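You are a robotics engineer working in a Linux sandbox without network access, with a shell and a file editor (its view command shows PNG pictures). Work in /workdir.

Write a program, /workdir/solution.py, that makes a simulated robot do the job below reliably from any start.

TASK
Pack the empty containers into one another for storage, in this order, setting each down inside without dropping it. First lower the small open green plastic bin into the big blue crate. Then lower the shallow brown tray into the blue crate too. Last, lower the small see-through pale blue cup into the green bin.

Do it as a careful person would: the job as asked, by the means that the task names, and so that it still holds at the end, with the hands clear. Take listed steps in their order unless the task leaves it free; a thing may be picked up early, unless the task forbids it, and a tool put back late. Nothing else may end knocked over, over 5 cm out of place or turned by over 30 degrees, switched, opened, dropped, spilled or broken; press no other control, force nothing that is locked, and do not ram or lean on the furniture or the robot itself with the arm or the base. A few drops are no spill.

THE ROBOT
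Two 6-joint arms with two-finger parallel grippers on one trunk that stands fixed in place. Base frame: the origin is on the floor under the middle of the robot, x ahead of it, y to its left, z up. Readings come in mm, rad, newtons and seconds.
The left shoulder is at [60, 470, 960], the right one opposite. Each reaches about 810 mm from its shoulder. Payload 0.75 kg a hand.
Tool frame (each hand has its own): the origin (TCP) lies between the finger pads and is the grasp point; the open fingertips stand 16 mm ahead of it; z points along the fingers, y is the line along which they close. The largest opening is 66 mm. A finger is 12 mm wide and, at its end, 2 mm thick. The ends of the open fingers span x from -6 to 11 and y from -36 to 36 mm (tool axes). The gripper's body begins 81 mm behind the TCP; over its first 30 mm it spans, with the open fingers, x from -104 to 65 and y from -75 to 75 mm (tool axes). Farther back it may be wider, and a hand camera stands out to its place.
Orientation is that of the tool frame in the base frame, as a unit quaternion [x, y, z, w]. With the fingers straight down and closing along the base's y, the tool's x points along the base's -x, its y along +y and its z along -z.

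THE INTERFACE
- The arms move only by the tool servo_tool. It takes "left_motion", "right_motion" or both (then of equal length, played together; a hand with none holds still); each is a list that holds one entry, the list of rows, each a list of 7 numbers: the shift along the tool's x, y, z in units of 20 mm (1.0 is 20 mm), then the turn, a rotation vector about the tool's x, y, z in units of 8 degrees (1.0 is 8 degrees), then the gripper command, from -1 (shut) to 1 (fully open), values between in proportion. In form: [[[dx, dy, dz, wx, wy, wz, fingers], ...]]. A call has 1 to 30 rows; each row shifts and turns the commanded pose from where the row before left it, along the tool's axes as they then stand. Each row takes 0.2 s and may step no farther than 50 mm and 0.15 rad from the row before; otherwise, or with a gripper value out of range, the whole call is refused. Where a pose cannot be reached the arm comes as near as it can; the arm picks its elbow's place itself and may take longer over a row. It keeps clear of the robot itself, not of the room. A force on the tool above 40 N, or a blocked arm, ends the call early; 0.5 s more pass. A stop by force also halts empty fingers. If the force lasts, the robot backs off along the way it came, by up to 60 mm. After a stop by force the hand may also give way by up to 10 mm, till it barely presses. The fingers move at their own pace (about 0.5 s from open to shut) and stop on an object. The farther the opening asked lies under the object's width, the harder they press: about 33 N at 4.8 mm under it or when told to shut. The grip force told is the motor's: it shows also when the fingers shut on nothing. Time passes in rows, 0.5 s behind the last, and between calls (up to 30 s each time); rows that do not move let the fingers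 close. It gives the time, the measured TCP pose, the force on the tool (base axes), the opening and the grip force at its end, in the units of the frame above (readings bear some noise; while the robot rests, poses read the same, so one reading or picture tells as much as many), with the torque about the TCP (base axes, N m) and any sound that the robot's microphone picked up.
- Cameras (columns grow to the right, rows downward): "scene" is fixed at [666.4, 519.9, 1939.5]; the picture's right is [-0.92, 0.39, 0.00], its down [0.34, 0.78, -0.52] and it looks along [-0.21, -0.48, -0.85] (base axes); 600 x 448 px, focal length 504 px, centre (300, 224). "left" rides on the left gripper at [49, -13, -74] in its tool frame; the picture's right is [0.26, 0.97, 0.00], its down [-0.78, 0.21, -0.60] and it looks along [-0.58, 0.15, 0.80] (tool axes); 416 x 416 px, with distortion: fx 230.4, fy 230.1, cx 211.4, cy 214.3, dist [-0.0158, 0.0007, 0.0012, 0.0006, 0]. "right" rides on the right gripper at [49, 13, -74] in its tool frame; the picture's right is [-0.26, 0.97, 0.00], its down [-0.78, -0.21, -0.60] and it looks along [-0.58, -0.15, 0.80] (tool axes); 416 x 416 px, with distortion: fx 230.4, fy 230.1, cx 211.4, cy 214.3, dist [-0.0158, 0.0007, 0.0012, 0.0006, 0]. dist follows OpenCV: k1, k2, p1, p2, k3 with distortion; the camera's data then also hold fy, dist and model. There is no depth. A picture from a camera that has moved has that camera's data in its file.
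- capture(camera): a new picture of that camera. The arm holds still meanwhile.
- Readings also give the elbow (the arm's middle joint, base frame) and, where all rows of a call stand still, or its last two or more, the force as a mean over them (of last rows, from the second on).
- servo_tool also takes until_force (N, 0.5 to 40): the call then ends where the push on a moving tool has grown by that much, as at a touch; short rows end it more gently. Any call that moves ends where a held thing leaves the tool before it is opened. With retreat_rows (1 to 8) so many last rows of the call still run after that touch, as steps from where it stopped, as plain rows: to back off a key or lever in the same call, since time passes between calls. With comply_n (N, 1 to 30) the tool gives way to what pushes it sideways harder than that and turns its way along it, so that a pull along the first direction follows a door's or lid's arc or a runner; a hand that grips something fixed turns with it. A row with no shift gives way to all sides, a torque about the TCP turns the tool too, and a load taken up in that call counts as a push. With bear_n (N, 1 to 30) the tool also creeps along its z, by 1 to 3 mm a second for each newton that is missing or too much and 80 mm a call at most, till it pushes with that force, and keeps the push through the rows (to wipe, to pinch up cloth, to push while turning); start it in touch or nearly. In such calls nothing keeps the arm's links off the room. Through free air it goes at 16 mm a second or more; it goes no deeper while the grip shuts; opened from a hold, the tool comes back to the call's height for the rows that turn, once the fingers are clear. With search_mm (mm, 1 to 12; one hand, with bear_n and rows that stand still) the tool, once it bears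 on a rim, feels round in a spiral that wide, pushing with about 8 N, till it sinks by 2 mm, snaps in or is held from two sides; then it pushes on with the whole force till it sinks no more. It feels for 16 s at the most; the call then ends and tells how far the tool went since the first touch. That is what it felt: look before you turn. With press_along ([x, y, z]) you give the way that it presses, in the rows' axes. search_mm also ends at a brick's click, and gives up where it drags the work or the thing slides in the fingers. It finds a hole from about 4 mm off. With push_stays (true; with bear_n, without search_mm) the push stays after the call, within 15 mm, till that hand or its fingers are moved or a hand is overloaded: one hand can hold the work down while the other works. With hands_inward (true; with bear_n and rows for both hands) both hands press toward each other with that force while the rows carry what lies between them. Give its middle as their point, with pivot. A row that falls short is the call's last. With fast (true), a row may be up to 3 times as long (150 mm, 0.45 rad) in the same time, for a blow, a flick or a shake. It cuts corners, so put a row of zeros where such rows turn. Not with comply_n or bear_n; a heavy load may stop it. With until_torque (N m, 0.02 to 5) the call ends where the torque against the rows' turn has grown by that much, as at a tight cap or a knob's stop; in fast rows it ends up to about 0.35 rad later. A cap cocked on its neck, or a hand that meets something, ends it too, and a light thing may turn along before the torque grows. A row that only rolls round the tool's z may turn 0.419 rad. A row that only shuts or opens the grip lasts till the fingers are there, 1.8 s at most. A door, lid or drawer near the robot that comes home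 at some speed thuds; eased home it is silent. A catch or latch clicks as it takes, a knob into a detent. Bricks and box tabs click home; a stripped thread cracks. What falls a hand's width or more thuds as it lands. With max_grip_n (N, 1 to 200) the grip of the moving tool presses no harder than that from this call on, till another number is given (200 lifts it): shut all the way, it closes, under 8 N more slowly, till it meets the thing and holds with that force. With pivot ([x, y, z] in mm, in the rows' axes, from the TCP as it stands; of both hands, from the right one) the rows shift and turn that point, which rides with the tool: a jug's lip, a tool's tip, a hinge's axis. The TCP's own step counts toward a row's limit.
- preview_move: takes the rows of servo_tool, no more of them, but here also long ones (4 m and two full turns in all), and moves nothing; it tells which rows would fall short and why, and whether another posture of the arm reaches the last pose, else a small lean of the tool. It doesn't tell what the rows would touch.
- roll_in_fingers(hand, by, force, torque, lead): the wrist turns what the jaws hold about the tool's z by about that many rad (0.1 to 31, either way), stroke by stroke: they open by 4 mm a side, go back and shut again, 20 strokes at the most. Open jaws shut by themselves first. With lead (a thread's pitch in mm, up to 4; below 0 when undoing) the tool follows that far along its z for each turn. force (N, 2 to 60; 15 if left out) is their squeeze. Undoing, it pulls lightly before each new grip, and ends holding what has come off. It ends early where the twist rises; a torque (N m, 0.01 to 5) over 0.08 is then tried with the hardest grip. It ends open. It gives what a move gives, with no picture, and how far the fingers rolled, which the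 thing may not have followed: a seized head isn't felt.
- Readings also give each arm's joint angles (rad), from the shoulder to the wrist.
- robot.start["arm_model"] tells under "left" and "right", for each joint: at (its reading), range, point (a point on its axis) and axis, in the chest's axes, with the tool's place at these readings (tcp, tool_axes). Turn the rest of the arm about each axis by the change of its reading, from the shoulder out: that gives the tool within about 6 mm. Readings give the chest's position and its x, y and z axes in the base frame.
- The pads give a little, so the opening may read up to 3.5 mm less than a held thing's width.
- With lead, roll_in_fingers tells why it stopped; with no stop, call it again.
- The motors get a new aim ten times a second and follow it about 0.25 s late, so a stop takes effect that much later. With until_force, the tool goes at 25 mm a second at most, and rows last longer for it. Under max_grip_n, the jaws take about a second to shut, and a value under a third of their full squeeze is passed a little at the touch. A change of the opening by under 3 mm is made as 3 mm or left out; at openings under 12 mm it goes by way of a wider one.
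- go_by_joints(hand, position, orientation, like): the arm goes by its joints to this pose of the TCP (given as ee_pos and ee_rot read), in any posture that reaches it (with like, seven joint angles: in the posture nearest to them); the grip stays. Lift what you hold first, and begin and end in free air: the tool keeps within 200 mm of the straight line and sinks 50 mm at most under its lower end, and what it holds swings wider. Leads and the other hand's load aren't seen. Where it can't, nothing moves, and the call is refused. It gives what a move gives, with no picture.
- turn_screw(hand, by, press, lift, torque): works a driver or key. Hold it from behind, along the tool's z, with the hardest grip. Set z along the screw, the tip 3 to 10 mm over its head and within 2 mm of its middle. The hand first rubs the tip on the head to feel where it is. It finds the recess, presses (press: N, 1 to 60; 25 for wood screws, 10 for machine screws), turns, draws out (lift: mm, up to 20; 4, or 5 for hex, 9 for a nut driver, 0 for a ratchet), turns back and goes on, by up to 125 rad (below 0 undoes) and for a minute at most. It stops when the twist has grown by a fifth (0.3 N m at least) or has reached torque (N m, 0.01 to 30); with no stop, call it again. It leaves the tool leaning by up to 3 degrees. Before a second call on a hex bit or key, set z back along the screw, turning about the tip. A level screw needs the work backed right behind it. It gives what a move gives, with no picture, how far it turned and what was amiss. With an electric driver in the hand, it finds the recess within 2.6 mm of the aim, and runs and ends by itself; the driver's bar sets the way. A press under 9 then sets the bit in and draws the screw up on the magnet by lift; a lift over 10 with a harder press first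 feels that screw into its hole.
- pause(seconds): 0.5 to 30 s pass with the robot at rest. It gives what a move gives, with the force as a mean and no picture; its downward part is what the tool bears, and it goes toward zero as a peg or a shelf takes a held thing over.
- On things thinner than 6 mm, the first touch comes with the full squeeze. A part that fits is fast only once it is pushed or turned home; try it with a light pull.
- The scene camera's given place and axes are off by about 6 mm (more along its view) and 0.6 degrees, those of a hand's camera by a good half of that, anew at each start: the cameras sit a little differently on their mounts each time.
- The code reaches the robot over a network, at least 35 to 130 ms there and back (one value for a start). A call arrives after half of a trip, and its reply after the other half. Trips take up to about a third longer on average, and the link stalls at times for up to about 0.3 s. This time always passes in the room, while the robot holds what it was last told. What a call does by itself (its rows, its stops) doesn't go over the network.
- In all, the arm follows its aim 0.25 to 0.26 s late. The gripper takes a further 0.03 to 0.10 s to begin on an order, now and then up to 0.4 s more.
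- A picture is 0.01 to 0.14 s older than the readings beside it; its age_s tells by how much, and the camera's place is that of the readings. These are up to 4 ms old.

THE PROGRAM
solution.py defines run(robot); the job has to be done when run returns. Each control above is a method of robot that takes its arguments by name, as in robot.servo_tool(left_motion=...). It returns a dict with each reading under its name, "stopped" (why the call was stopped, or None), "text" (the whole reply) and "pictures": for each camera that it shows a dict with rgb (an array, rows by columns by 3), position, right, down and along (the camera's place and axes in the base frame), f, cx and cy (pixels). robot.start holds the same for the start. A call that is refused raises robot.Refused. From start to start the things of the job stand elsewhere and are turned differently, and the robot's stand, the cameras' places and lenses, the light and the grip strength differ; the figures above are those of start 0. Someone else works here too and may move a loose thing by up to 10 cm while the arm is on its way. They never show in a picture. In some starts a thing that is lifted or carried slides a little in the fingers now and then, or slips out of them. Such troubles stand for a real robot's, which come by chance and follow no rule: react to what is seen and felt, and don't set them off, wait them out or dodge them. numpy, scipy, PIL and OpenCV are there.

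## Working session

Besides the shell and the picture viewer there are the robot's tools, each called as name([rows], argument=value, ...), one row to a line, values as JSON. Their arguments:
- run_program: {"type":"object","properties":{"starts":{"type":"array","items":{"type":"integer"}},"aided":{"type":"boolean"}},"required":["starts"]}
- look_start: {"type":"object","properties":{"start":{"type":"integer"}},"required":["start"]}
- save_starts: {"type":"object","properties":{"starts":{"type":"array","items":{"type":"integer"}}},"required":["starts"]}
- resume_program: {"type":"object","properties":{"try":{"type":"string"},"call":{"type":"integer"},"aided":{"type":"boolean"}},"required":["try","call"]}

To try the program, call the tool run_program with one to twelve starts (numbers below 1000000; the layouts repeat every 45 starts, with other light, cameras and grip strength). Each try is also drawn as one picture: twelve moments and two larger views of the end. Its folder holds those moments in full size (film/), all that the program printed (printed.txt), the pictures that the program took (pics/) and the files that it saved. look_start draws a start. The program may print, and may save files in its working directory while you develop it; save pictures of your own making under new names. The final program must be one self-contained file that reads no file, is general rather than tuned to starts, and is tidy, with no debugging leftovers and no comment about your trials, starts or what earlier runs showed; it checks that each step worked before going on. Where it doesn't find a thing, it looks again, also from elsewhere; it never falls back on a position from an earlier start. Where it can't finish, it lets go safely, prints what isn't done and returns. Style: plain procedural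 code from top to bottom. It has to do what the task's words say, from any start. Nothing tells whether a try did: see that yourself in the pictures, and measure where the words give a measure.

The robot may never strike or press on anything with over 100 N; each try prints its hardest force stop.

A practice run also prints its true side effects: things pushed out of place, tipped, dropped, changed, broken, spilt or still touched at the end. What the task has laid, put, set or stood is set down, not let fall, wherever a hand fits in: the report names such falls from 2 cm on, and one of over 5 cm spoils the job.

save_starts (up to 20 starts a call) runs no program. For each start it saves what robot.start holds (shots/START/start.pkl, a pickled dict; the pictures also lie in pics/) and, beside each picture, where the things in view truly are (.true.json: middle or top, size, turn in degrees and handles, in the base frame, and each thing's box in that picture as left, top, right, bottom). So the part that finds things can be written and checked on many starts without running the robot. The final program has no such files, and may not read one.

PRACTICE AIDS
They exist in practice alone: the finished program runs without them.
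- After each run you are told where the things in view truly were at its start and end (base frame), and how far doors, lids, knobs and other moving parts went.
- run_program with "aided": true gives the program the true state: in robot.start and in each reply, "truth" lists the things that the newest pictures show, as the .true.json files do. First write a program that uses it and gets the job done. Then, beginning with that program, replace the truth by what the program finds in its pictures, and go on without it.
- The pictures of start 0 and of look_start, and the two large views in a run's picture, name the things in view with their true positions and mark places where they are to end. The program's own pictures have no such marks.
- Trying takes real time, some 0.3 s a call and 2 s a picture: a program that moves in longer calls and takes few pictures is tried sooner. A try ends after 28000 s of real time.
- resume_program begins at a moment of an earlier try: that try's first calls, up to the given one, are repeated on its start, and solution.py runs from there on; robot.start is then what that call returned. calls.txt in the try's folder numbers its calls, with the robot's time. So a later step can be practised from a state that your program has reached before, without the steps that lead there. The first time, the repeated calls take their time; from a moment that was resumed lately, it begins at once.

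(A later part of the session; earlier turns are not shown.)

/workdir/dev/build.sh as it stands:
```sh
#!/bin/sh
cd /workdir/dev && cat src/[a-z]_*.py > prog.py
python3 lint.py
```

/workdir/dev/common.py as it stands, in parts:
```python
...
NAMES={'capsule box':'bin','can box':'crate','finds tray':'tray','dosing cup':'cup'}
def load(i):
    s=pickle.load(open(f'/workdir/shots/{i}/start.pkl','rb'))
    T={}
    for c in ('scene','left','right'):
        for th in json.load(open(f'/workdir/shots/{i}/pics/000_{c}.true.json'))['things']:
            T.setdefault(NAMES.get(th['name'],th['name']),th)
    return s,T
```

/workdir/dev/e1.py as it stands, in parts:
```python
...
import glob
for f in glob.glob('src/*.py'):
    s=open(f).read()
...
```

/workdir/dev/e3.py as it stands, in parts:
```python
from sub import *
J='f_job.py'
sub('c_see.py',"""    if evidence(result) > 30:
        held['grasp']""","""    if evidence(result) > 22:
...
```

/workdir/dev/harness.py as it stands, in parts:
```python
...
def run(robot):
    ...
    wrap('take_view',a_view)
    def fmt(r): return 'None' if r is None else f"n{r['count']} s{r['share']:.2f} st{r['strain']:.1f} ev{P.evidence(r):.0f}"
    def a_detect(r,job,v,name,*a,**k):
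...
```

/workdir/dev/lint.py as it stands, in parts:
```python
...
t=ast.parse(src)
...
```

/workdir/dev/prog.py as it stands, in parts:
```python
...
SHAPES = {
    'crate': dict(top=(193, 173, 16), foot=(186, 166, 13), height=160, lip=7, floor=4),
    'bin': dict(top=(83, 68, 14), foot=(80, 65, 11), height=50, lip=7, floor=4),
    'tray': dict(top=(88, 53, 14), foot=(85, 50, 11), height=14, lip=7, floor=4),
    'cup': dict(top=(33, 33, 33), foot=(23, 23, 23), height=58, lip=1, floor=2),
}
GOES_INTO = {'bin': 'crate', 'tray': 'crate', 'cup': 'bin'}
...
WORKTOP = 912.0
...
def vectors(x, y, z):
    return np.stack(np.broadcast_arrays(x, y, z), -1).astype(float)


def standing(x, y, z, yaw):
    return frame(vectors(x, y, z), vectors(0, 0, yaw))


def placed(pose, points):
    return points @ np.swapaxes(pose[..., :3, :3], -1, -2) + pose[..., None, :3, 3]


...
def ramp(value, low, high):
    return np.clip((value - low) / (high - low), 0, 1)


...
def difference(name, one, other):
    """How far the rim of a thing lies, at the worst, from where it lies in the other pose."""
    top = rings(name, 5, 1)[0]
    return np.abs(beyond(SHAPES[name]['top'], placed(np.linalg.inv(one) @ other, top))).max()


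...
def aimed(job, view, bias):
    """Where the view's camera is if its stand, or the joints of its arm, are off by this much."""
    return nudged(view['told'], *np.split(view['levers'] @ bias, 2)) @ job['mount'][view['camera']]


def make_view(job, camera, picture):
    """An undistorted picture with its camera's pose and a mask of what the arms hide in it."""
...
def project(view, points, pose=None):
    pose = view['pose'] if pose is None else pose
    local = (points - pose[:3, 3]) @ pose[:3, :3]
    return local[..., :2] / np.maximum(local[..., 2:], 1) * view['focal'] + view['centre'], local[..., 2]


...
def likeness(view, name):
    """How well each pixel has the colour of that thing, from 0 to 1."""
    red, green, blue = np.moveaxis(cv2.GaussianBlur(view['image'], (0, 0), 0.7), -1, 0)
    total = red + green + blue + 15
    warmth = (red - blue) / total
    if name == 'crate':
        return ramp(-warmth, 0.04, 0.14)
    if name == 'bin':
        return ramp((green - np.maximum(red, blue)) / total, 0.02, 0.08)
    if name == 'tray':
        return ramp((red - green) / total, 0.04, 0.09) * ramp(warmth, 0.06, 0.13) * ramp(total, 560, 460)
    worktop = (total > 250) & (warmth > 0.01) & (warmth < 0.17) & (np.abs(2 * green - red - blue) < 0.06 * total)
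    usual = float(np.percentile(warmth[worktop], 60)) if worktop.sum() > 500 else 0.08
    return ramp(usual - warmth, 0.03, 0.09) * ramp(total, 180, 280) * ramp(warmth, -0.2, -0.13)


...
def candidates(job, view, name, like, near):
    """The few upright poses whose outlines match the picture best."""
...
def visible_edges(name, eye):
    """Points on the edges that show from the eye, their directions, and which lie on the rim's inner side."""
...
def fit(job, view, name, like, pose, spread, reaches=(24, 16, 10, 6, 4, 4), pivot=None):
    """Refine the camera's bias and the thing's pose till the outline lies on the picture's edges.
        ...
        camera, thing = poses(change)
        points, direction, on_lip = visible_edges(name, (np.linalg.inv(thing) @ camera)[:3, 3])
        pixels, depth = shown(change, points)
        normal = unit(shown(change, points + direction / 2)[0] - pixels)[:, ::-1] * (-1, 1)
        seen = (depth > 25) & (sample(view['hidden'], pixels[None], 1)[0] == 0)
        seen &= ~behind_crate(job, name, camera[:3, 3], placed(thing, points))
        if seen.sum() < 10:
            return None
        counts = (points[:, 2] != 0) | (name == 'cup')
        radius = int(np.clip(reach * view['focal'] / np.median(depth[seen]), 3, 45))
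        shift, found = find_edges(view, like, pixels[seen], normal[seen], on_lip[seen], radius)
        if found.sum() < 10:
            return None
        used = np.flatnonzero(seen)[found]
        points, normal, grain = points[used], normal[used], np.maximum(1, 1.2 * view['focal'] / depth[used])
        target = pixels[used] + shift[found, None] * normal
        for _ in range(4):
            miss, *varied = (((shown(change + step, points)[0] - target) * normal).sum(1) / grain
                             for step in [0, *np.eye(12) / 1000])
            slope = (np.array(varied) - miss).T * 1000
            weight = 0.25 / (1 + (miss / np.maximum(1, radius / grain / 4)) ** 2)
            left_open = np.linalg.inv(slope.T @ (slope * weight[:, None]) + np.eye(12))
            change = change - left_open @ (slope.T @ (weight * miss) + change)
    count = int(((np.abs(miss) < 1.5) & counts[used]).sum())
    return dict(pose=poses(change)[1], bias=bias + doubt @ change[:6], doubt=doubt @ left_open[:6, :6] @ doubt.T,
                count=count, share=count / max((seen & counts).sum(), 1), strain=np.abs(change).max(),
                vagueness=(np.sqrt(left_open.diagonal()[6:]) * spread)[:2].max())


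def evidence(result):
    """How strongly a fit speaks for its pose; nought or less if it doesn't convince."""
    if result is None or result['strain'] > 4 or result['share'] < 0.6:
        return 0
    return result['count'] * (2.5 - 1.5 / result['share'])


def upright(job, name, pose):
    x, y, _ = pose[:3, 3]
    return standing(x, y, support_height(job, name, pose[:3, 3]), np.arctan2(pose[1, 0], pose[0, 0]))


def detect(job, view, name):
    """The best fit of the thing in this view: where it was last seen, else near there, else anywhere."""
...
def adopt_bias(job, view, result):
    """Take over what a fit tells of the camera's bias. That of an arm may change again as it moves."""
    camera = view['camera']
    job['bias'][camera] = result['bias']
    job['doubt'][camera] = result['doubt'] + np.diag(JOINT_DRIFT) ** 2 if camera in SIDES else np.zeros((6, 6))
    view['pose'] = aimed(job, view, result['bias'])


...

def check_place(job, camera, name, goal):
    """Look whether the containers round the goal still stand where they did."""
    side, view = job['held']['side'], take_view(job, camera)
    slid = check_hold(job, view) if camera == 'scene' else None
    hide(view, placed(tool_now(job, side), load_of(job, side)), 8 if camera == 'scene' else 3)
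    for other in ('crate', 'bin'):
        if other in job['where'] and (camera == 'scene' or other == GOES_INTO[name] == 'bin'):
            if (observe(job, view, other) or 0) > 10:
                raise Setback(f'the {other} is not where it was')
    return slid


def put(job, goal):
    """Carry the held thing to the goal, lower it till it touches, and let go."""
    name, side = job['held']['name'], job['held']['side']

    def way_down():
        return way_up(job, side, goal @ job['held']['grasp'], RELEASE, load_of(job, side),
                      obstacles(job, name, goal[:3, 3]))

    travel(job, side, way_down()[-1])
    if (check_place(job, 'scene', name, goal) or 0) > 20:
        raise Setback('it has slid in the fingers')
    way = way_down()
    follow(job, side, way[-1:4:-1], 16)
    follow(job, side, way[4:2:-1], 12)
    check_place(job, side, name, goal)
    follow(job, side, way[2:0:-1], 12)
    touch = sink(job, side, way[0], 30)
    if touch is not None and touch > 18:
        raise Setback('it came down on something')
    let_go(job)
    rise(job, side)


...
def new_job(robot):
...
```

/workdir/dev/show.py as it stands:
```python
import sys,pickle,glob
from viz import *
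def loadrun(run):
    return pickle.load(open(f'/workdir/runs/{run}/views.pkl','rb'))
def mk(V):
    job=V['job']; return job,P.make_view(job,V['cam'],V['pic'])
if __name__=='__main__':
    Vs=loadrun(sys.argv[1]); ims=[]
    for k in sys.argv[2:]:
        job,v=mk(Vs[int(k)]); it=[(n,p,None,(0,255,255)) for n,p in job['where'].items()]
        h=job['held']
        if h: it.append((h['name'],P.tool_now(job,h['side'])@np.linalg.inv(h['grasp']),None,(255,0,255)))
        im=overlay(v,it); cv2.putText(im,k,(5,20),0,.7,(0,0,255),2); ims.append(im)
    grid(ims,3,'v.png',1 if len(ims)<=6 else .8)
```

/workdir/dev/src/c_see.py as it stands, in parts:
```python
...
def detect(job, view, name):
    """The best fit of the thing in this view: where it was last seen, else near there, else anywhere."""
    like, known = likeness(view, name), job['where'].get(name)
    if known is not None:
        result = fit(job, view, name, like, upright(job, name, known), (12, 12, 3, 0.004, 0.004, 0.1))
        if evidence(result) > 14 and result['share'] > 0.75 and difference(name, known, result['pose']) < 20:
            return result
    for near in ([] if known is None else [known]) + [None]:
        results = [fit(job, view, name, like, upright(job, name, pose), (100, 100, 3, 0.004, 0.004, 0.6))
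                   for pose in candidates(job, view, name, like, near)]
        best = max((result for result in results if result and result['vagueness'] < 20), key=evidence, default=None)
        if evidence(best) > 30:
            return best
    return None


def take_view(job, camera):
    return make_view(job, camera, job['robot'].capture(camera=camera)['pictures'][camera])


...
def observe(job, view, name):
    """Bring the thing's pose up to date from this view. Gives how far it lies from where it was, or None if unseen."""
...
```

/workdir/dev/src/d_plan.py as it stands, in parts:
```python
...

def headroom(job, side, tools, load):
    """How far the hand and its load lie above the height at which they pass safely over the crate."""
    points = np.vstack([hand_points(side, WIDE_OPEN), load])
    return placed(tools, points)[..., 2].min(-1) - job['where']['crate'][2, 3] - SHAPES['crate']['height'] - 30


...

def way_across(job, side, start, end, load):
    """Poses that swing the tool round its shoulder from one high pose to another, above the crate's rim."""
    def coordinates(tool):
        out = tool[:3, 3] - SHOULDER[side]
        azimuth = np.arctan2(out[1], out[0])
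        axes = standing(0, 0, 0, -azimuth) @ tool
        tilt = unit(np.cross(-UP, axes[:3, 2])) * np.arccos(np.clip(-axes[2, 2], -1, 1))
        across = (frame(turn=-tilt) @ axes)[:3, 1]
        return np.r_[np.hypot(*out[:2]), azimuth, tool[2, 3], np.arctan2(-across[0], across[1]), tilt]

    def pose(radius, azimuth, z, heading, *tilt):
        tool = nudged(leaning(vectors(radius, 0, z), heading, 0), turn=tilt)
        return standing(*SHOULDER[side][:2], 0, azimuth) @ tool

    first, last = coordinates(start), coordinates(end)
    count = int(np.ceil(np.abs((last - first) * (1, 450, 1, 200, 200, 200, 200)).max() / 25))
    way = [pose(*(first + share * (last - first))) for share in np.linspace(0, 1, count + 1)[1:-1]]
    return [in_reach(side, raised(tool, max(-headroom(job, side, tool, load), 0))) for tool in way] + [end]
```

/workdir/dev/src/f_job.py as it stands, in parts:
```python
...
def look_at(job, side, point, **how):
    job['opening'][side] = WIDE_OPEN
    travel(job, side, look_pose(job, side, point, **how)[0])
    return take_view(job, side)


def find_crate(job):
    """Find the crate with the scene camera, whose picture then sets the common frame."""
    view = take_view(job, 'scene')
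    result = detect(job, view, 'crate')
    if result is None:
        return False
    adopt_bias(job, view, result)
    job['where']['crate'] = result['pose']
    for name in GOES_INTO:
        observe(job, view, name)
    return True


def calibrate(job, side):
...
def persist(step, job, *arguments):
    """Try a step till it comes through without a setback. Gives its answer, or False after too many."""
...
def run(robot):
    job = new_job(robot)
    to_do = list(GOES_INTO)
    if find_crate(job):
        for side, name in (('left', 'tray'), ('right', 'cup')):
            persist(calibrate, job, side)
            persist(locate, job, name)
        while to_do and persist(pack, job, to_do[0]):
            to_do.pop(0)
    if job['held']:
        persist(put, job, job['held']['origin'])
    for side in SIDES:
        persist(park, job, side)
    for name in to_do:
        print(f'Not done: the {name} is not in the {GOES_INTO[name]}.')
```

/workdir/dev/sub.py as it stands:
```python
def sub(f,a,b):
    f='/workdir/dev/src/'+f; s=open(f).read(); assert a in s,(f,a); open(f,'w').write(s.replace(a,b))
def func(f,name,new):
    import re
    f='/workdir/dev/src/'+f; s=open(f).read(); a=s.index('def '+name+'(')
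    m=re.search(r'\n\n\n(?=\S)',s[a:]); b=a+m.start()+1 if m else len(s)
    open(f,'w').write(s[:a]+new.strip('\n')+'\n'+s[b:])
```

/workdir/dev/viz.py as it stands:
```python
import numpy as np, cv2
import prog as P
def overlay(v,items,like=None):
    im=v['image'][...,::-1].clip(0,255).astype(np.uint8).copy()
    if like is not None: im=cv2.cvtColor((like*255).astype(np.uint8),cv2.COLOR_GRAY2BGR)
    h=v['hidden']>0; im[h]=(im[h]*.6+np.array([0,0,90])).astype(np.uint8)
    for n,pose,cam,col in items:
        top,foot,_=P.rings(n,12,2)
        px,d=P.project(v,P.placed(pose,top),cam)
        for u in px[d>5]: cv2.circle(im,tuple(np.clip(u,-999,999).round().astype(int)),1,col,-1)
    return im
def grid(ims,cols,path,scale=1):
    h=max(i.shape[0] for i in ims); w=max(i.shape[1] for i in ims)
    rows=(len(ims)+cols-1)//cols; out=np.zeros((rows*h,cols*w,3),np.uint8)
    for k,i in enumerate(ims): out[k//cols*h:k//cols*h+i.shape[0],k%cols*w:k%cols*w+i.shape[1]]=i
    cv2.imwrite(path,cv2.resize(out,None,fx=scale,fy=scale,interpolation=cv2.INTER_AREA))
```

View /workdir/runs/011_start2/film.png

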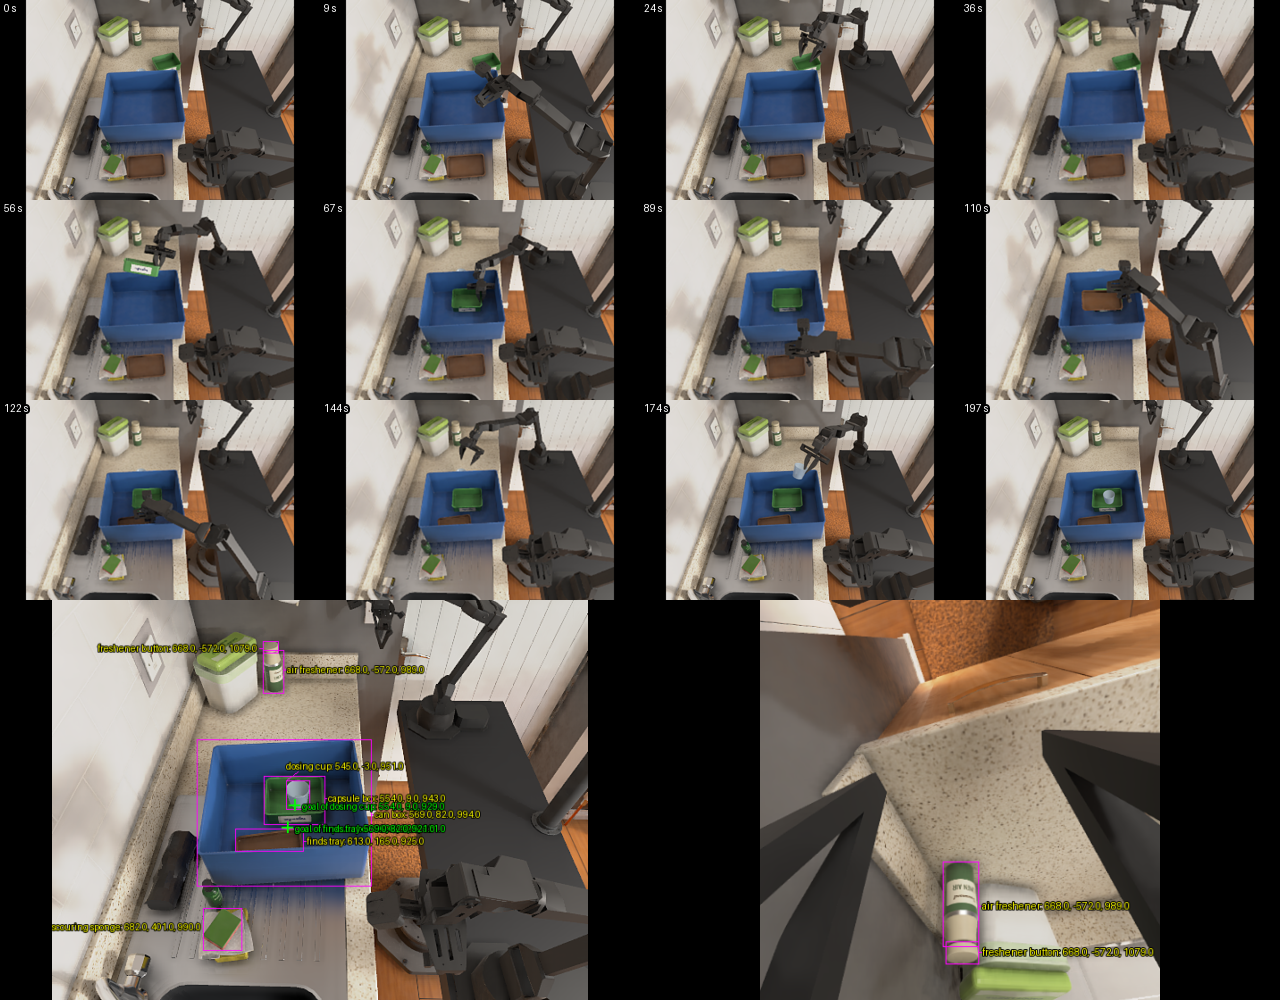

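```bash
cd /workdir/dev; cat > t8.py <<'E'
import sys
from show import *
ims=[]
for spec in sys.argv[1:]:
    run,k,name=spec.split(':')
    V=loadrun(run)[int(k)]; job,v=mk(V)
    like=P.likeness(v,name); known=job['where'].get(name)
    r=P.fit(job,v,name,like,P.upright(job,name,known),(12,12,3,.004,.004,.1))
    print(spec,None if r is None else f"{r['count']} s{r['share']:.2f} st{r['strain']:.1f} d{P.difference(name,known,r['pose']):.1f}")
    def ov(like):
        im=overlay(v,[(name,known,None,(0,255,255))],like)
        if r:
            cam=P.aimed(job,v,r['bias']); pts=P.visible_edges(name,(np.linalg.inv(r['pose'])@cam)[:3,3])[0]
            for u in P.project(v,P.placed(r['pose'],pts),cam)[0]: cv2.circle(im,tuple(np.clip(u,-999,999).round().astype(int)),1,(0,0,255),-1)
        return im[:300] if V['cam']!='scene' else im
    ims+=[ov(None),ov(like)]
grid(ims,4,'v.png',1)
E
python3 t8.py 011_start2:26:cup 011_start2:27:cup 011_start2:30:cup 011_start2:32:bin
```

```text
011_start2:26:cup 60 s0.87 st0.3 d2.0
011_start2:27:cup 46 s0.52 st0.1 d0.8
011_start2:30:cup 47 s0.52 st0.1 d0.3
011_start2:32:bin 25 s0.50 st0.4 d5.1
```

View /workdir/dev/v.png

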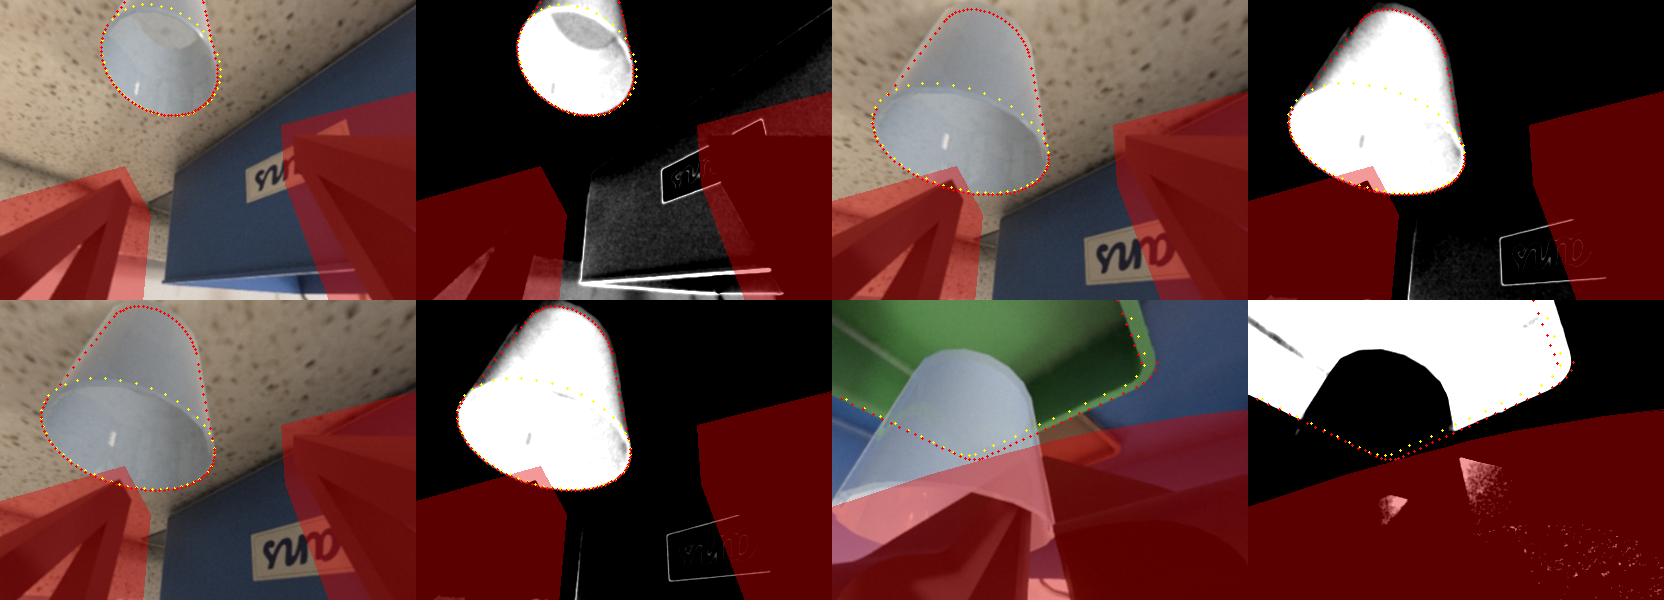

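```bash
cd /workdir/dev; python3 - <<'E'
from show import *
np.set_printoptions(precision=2,suppress=True,linewidth=200)
V=loadrun('011_start2')[27]; job,v=mk(V)
im=cv2.GaussianBlur(v['image'],(0,0),.7); tot=im.sum(-1)+15; w=(im[...,0]-im[...,2])/tot
print(w[45,60:130:4]); print(tot[45,60:130:4].round()); print(P.likeness(v,'cup')[45,60:130:4])
print(w[45,180:215:3])
ims=[]
for run,k in [('011_start2',27),('011_start2',26),('009_start3',22),('009_start5',26),('009_start23',28),('009_start7',28)]:
    V=loadrun(run)[k]; p=V['pic']['rgb'].astype(np.float32); im=cv2.GaussianBlur(p,(0,0),.7); tot=im.sum(-1)+15; w=(im[...,0]-im[...,2])/tot
    ims.append(np.hstack([cv2.applyColorMap((P.ramp(w,-.15,.2)*255).astype(np.uint8),cv2.COLORMAP_TURBO)[:220,:330]]))
grid(ims,3,'v.png',1.3)
E
```

```text
[ 0.09  0.08  0.09  0.09  0.09  0.09  0.1   0.05  0.04  0.04  0.03  0.02  0.01  0.01  0.    0.   -0.   -0.01]
[423. 424. 413. 421. 406. 390. 350. 475. 505. 474. 454. 443. 437. 437. 437. 434. 431. 438.]
[0.   0.   0.   0.   0.   0.   0.   0.17 0.22 0.38 0.52 0.65 0.78 0.84 0.9  0.91 1.   1.  ]
[-0.01 -0.    0.    0.01  0.02  0.04  0.06  0.08  0.09  0.1   0.09  0.09]
```

View /workdir/dev/v.png

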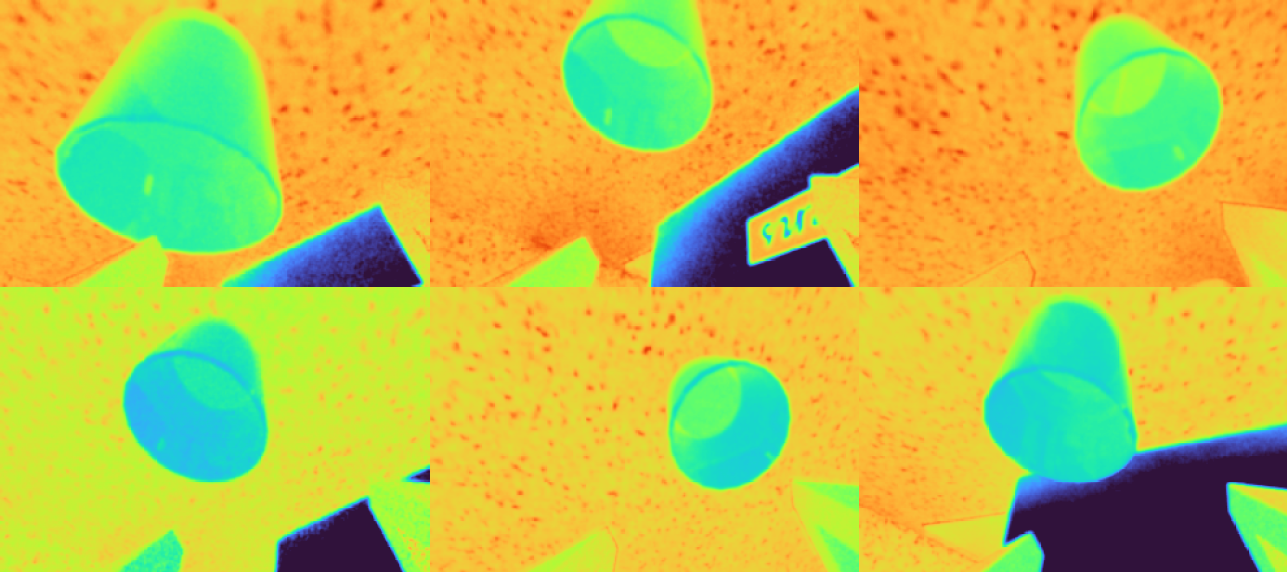

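```bash
cd /workdir/dev; python3 - <<'E'
from sub import *
F='c_see.py'
sub(F,"counts = (points[:, 2] != 0) | (name == 'cup')","counts = np.where((name == 'fingers') | (points[:, 2] == points[:, 2].max()), 1, 0.25 * (name == 'cup'))")
sub(F,"count = int(((np.abs(miss) < 1.5) & counts[used]).sum())","count = counts[used][np.abs(miss) < 1.5].sum()")
sub(F,"max((seen & counts).sum(), 1)","max(counts[seen].sum(), 1)")
sub(F,"ramp(usual - warmth, 0.03, 0.09)","ramp(usual - warmth, 0.025, 0.08)")
sub('f_job.py','def check_place(job, camera, name, goal):','def check_place(job, camera, name):')
sub('f_job.py',"check_place(job, 'scene', name, goal)","check_place(job, 'scene', name)")
sub('f_job.py',"check_place(job, side, name, goal)","check_place(job, side, name)")
E
./build.sh; sed -i "s/n{r\['count'\]} s/n{r['count']:.0f} s/" harness.py rp.py
cat > t3.py <<'E'
import sys,pickle,types,json,numpy as np
import prog as P
from common import NAMES
from multiprocessing import Pool
def tpose(t): return P.standing(*t['centre'][:2],t['foot_top_z'][0],np.radians(t['yaw']))
def one(st):
    import glob
    s=pickle.load(open(f'/workdir/shots/{st}/start.pkl','rb')); job=P.new_job(types.SimpleNamespace(start=s))
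    f=[x for x in glob.glob(f'/workdir/shots/{st}/**/*scene*.true.json',recursive=True)][0]; T=json.load(open(f)); T=T if isinstance(T,list) else T.get('things',T)
    T={NAMES.get(t['name']):t for t in T}
    v=P.make_view(job,'scene',s['pictures']['scene']); o={}
    for n in P.SHAPES:
        r=P.detect(job,v,n)
        if n=='crate':
            P.adopt_bias(job,v,r); job['where'][n]=r['pose']; off=r['pose'][:3,3]-tpose(T[n])[:3,3]; o[n]=(P.evidence(r),np.linalg.norm(off[:2])); continue
        o[n]=None if r is None else (P.evidence(r),np.linalg.norm((r['pose'][:3,3]-tpose(T[n])[:3,3]-off)[:2]) if n in T else 999)
    return o
if __name__=='__main__':
    R=Pool(2).map(one,range(35))
    for n in P.SHAPES: print(n,' '.join(f'{i}:-' if r[n] is None else f'{r[n][0]:.0f}/{r[n][1]:.0f}' for i,r in enumerate(R)))
E
python3 t3.py; python3 t8.py 011_start2:26:cup 011_start2:27:cup 011_start2:30:cup
```

```text
011_start2:26:cup 55.75 s0.97 st0.3 d1.8
011_start2:27:cup 45.5 s0.83 st0.1 d0.4
011_start2:30:cup 47.75 s0.85 st0.2 d0.6multiprocessing.pool.RemoteTraceback: 
"""
Traceback (most recent call last):
  File "/workdir/dev/t3.py", line 15, in one
    P.adopt_bias(job,v,r); job['where'][n]=r['pose']; off=r['pose'][:3,3]-tpose(T[n])[:3,3]; o[n]=(P.evidence(r),np.linalg.norm(off[:2])); continue
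    ~~~~~~~~~~~~^^^^^^^^^
  File "/workdir/dev/prog.py", line 518, in adopt_bias
    job['bias'][camera] = result['bias']
                          ~~~~~~^^^^^^^^
TypeError: 'NoneType' object is not subscriptable
"""

The above exception was the direct cause of the following exception:

Traceback (most recent call last):
  File "/workdir/dev/t3.py", line 19, in <module>
    R=Pool(2).map(one,range(35))
TypeError: 'NoneType' object is not subscriptable
```

```bash
cd /workdir/dev; sed -i "s/        if n=='crate':/        if n=='crate' and r is None: print(st,[(q['count'],q['share'],q['strain'],q['vagueness']) for p in P.candidates(job,v,n,P.likeness(v,n),None) if (q:=P.fit(job,v,n,P.likeness(v,n),P.upright(job,n,p),(100,100,3,.004,.004,.6)))]); return dict.fromkeys(P.SHAPES)\n        if n=='crate':/" t3.py; python3 t3.py
```

```text
crate 96/8 96/5 91/3 76/10 83/12 94/1 96/4 76/5 83/10 78/22 76/7 94/9 88/6 91/10 96/7 96/6 94/4 88/4 94/8 96/6 94/7 73/7 91/3 83/9 96/9 94/9 26:- 96/8 74/18 78/2 36/11 88/11 94/6 88/8 86/9
bin 46/6 71/4 61/4 50/1 56/5 86/2 65/7 44/3 86/1 86/4 66/5 60/5 47/8 64/6 81/5 42/4 67/1 51/8 76/5 52/4 96/3 66/5 58/5 60/9 88/7 36/7 26:- 74/5 66/6 80/3 57/5 68/3 56/7 59/8 94/8
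tray 88/3 66/3 2:- 35/5 66/1 5:- 60/5 7:- 74/0 9:- 10:- 83/3 56/4 58/3 83/4 31/6 16:- 49/1 88/1 53/1 20:- 21:- 35/2 23:- 79/1 66/5 26:- 86/2 59/2 29:- 30:- 76/1 71/2 58/1 74/3
cup 51/6 56/4 2:- 58/1 41/3 49/1 43/4 31/6 8:- 58/6 47/3 49/3 36/3 13:- 45/3 53/3 16:- 48/4 58/4 52/4 58/5 47/3 49/1 36/4 43/4 51/4 26:- 48/4 43/4 59/4 30:- 61/3 58/6 46/6 45/4
```

```bash
cd /workdir/dev; cat > t13.py <<'E'
import sys,pickle,types
from viz import *
ims=[]
for st in sys.argv[2:]:
    n=sys.argv[1]
    s=pickle.load(open(f'/workdir/shots/{st}/start.pkl','rb')); job=P.new_job(types.SimpleNamespace(start=s)); v=P.make_view(job,'scene',s['pictures']['scene']); like=P.likeness(v,n); it=[]
    for p in P.candidates(job,v,n,like,None):
        q=P.fit(job,v,n,like,P.upright(job,n,p),(100,100,3,.004,.004,.6))
        if q: print(st,p[:3,3],q['count'],round(q['share'],2),round(q['strain'],1),round(q['vagueness'])); it+=[(n,p,None,(0,255,255)),(n,q['pose'],P.aimed(job,v,q['bias']),(0,0,255))]
    ims+=[overlay(v,it[:2]),overlay(v,it[:2],like)]
grid(ims,2,'v.png',1)
E
python3 t13.py crate 26 30
```

```text
26 [463.8 110.1 915. ] 69.0 0.72 0.5 10
30 [491.1 110.1 915. ] 72.0 0.75 0.8 10
```

View /workdir/dev/v.png

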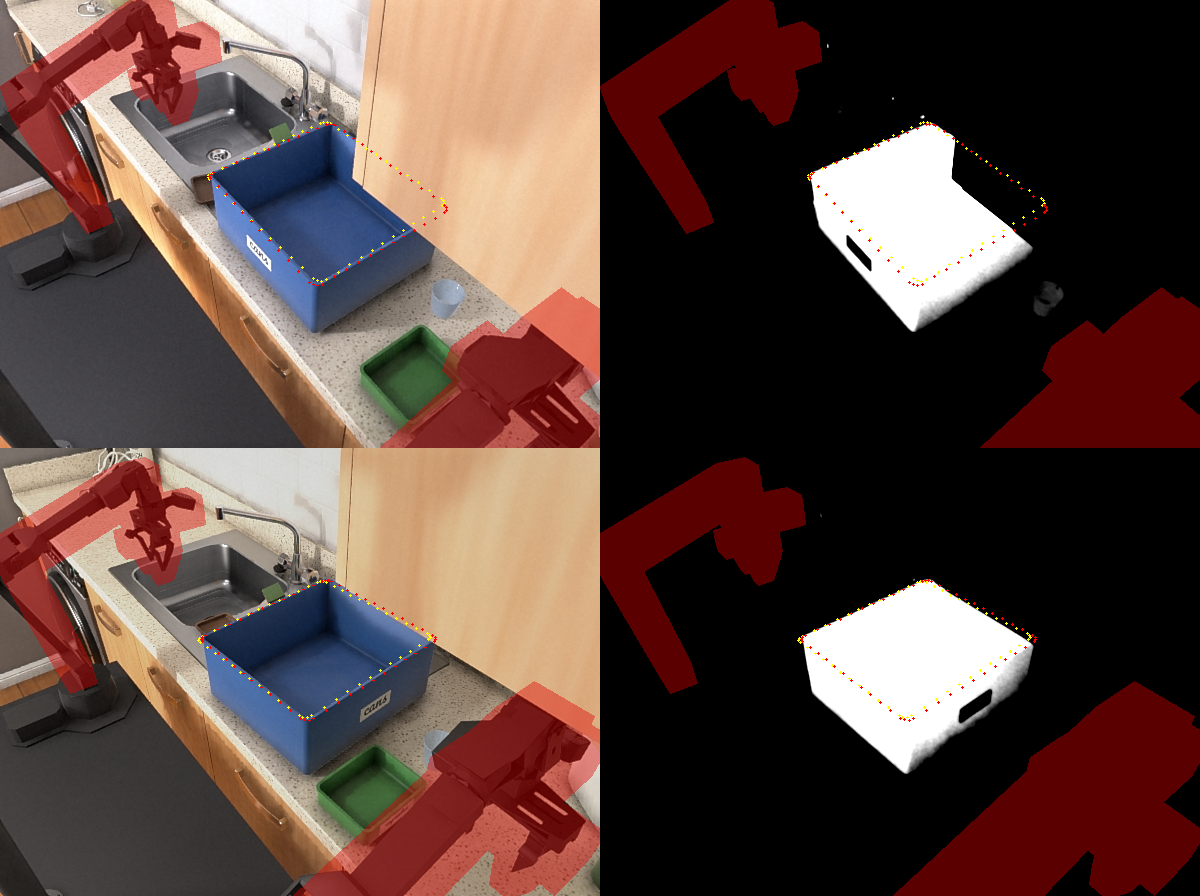

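```bash
cd /workdir/dev; python3 - <<'E'
from sub import *
F='c_see.py'
func(F,'evidence','''def evidence(result, least_share=0.6):
    """How strongly a fit speaks for its pose; nought if it doesn't convince."""
    if result is None or result['strain'] > 4 or result['share'] <= least_share:
        return 0
    return result['count'] * (1 - least_share / result['share']) / (1 - least_share)
''')
sub(F,"""        if evidence(best) > 30:""","""        if evidence(best, 0.4 if name == 'crate' else 0.6) > 30:""")
sub(F,"""        best = max((result for result in results if result and result['vagueness'] < 20), key=evidence, default=None)
""","""        best = max((result for result in results if result and result['vagueness'] < 20),
                   key=lambda result: evidence(result, least_share), default=None)
""")
sub(F,"evidence(best, 0.4 if name == 'crate' else 0.6)","evidence(best, least_share)")
sub(F,"""    for near in ([] if known is None""","""    least_share = 0.4 if name == 'crate' else 0.6
    for near in ([] if known is None""")
sub('d_plan.py',"def headroom(job, side, tools, load):","def headroom(side, tools, load):")
sub('d_plan.py',"job['where']['crate'][2, 3] - SHAPES['crate']['height'] - 30","WORKTOP - SHAPES['crate']['height'] - 32")
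import glob
for f in glob.glob('src/*.py'):
    s=open(f).read()
    for n in ('headroom','way_across'): s=s.replace(n+'(job, ',n+'(')
    open(f,'w').write(s)
func('f_job.py','find_crate','''def find_crate(job):
    """Find the crate with the scene camera, whose picture then sets the common frame, or else with a hand's."""
    view = take_view(job, 'scene')
    result = detect(job, view, 'crate')
    if result is not None:
        adopt_bias(job, view, result)
        job['where']['crate'] = result['pose']
        for name in GOES_INTO:
            observe(job, view, name)
        return True
    return any(observe(job, look_at(job, side, vectors(520, y, WORKTOP), height=1260.0, slant=40), 'crate')
               for side, y in (('right', 0), ('left', 0), ('right', -250), ('left', 250)))
''')
sub('f_job.py',"    if find_crate(job):","    if persist(find_crate, job):")
E
./build.sh; python3 t3.py | head -1
```

```text
crate 96/8 96/5 91/3 76/10 84/12 94/1 96/4 76/5 84/10 78/22 76/7 94/9 88/6 91/10 96/7 96/6 94/4 88/4 94/8 96/6 94/7 73/7 91/3 84/9 96/9 94/9 29/13 96/8 74/18 78/2 36/11 88/11 94/6 88/8 86/9
```

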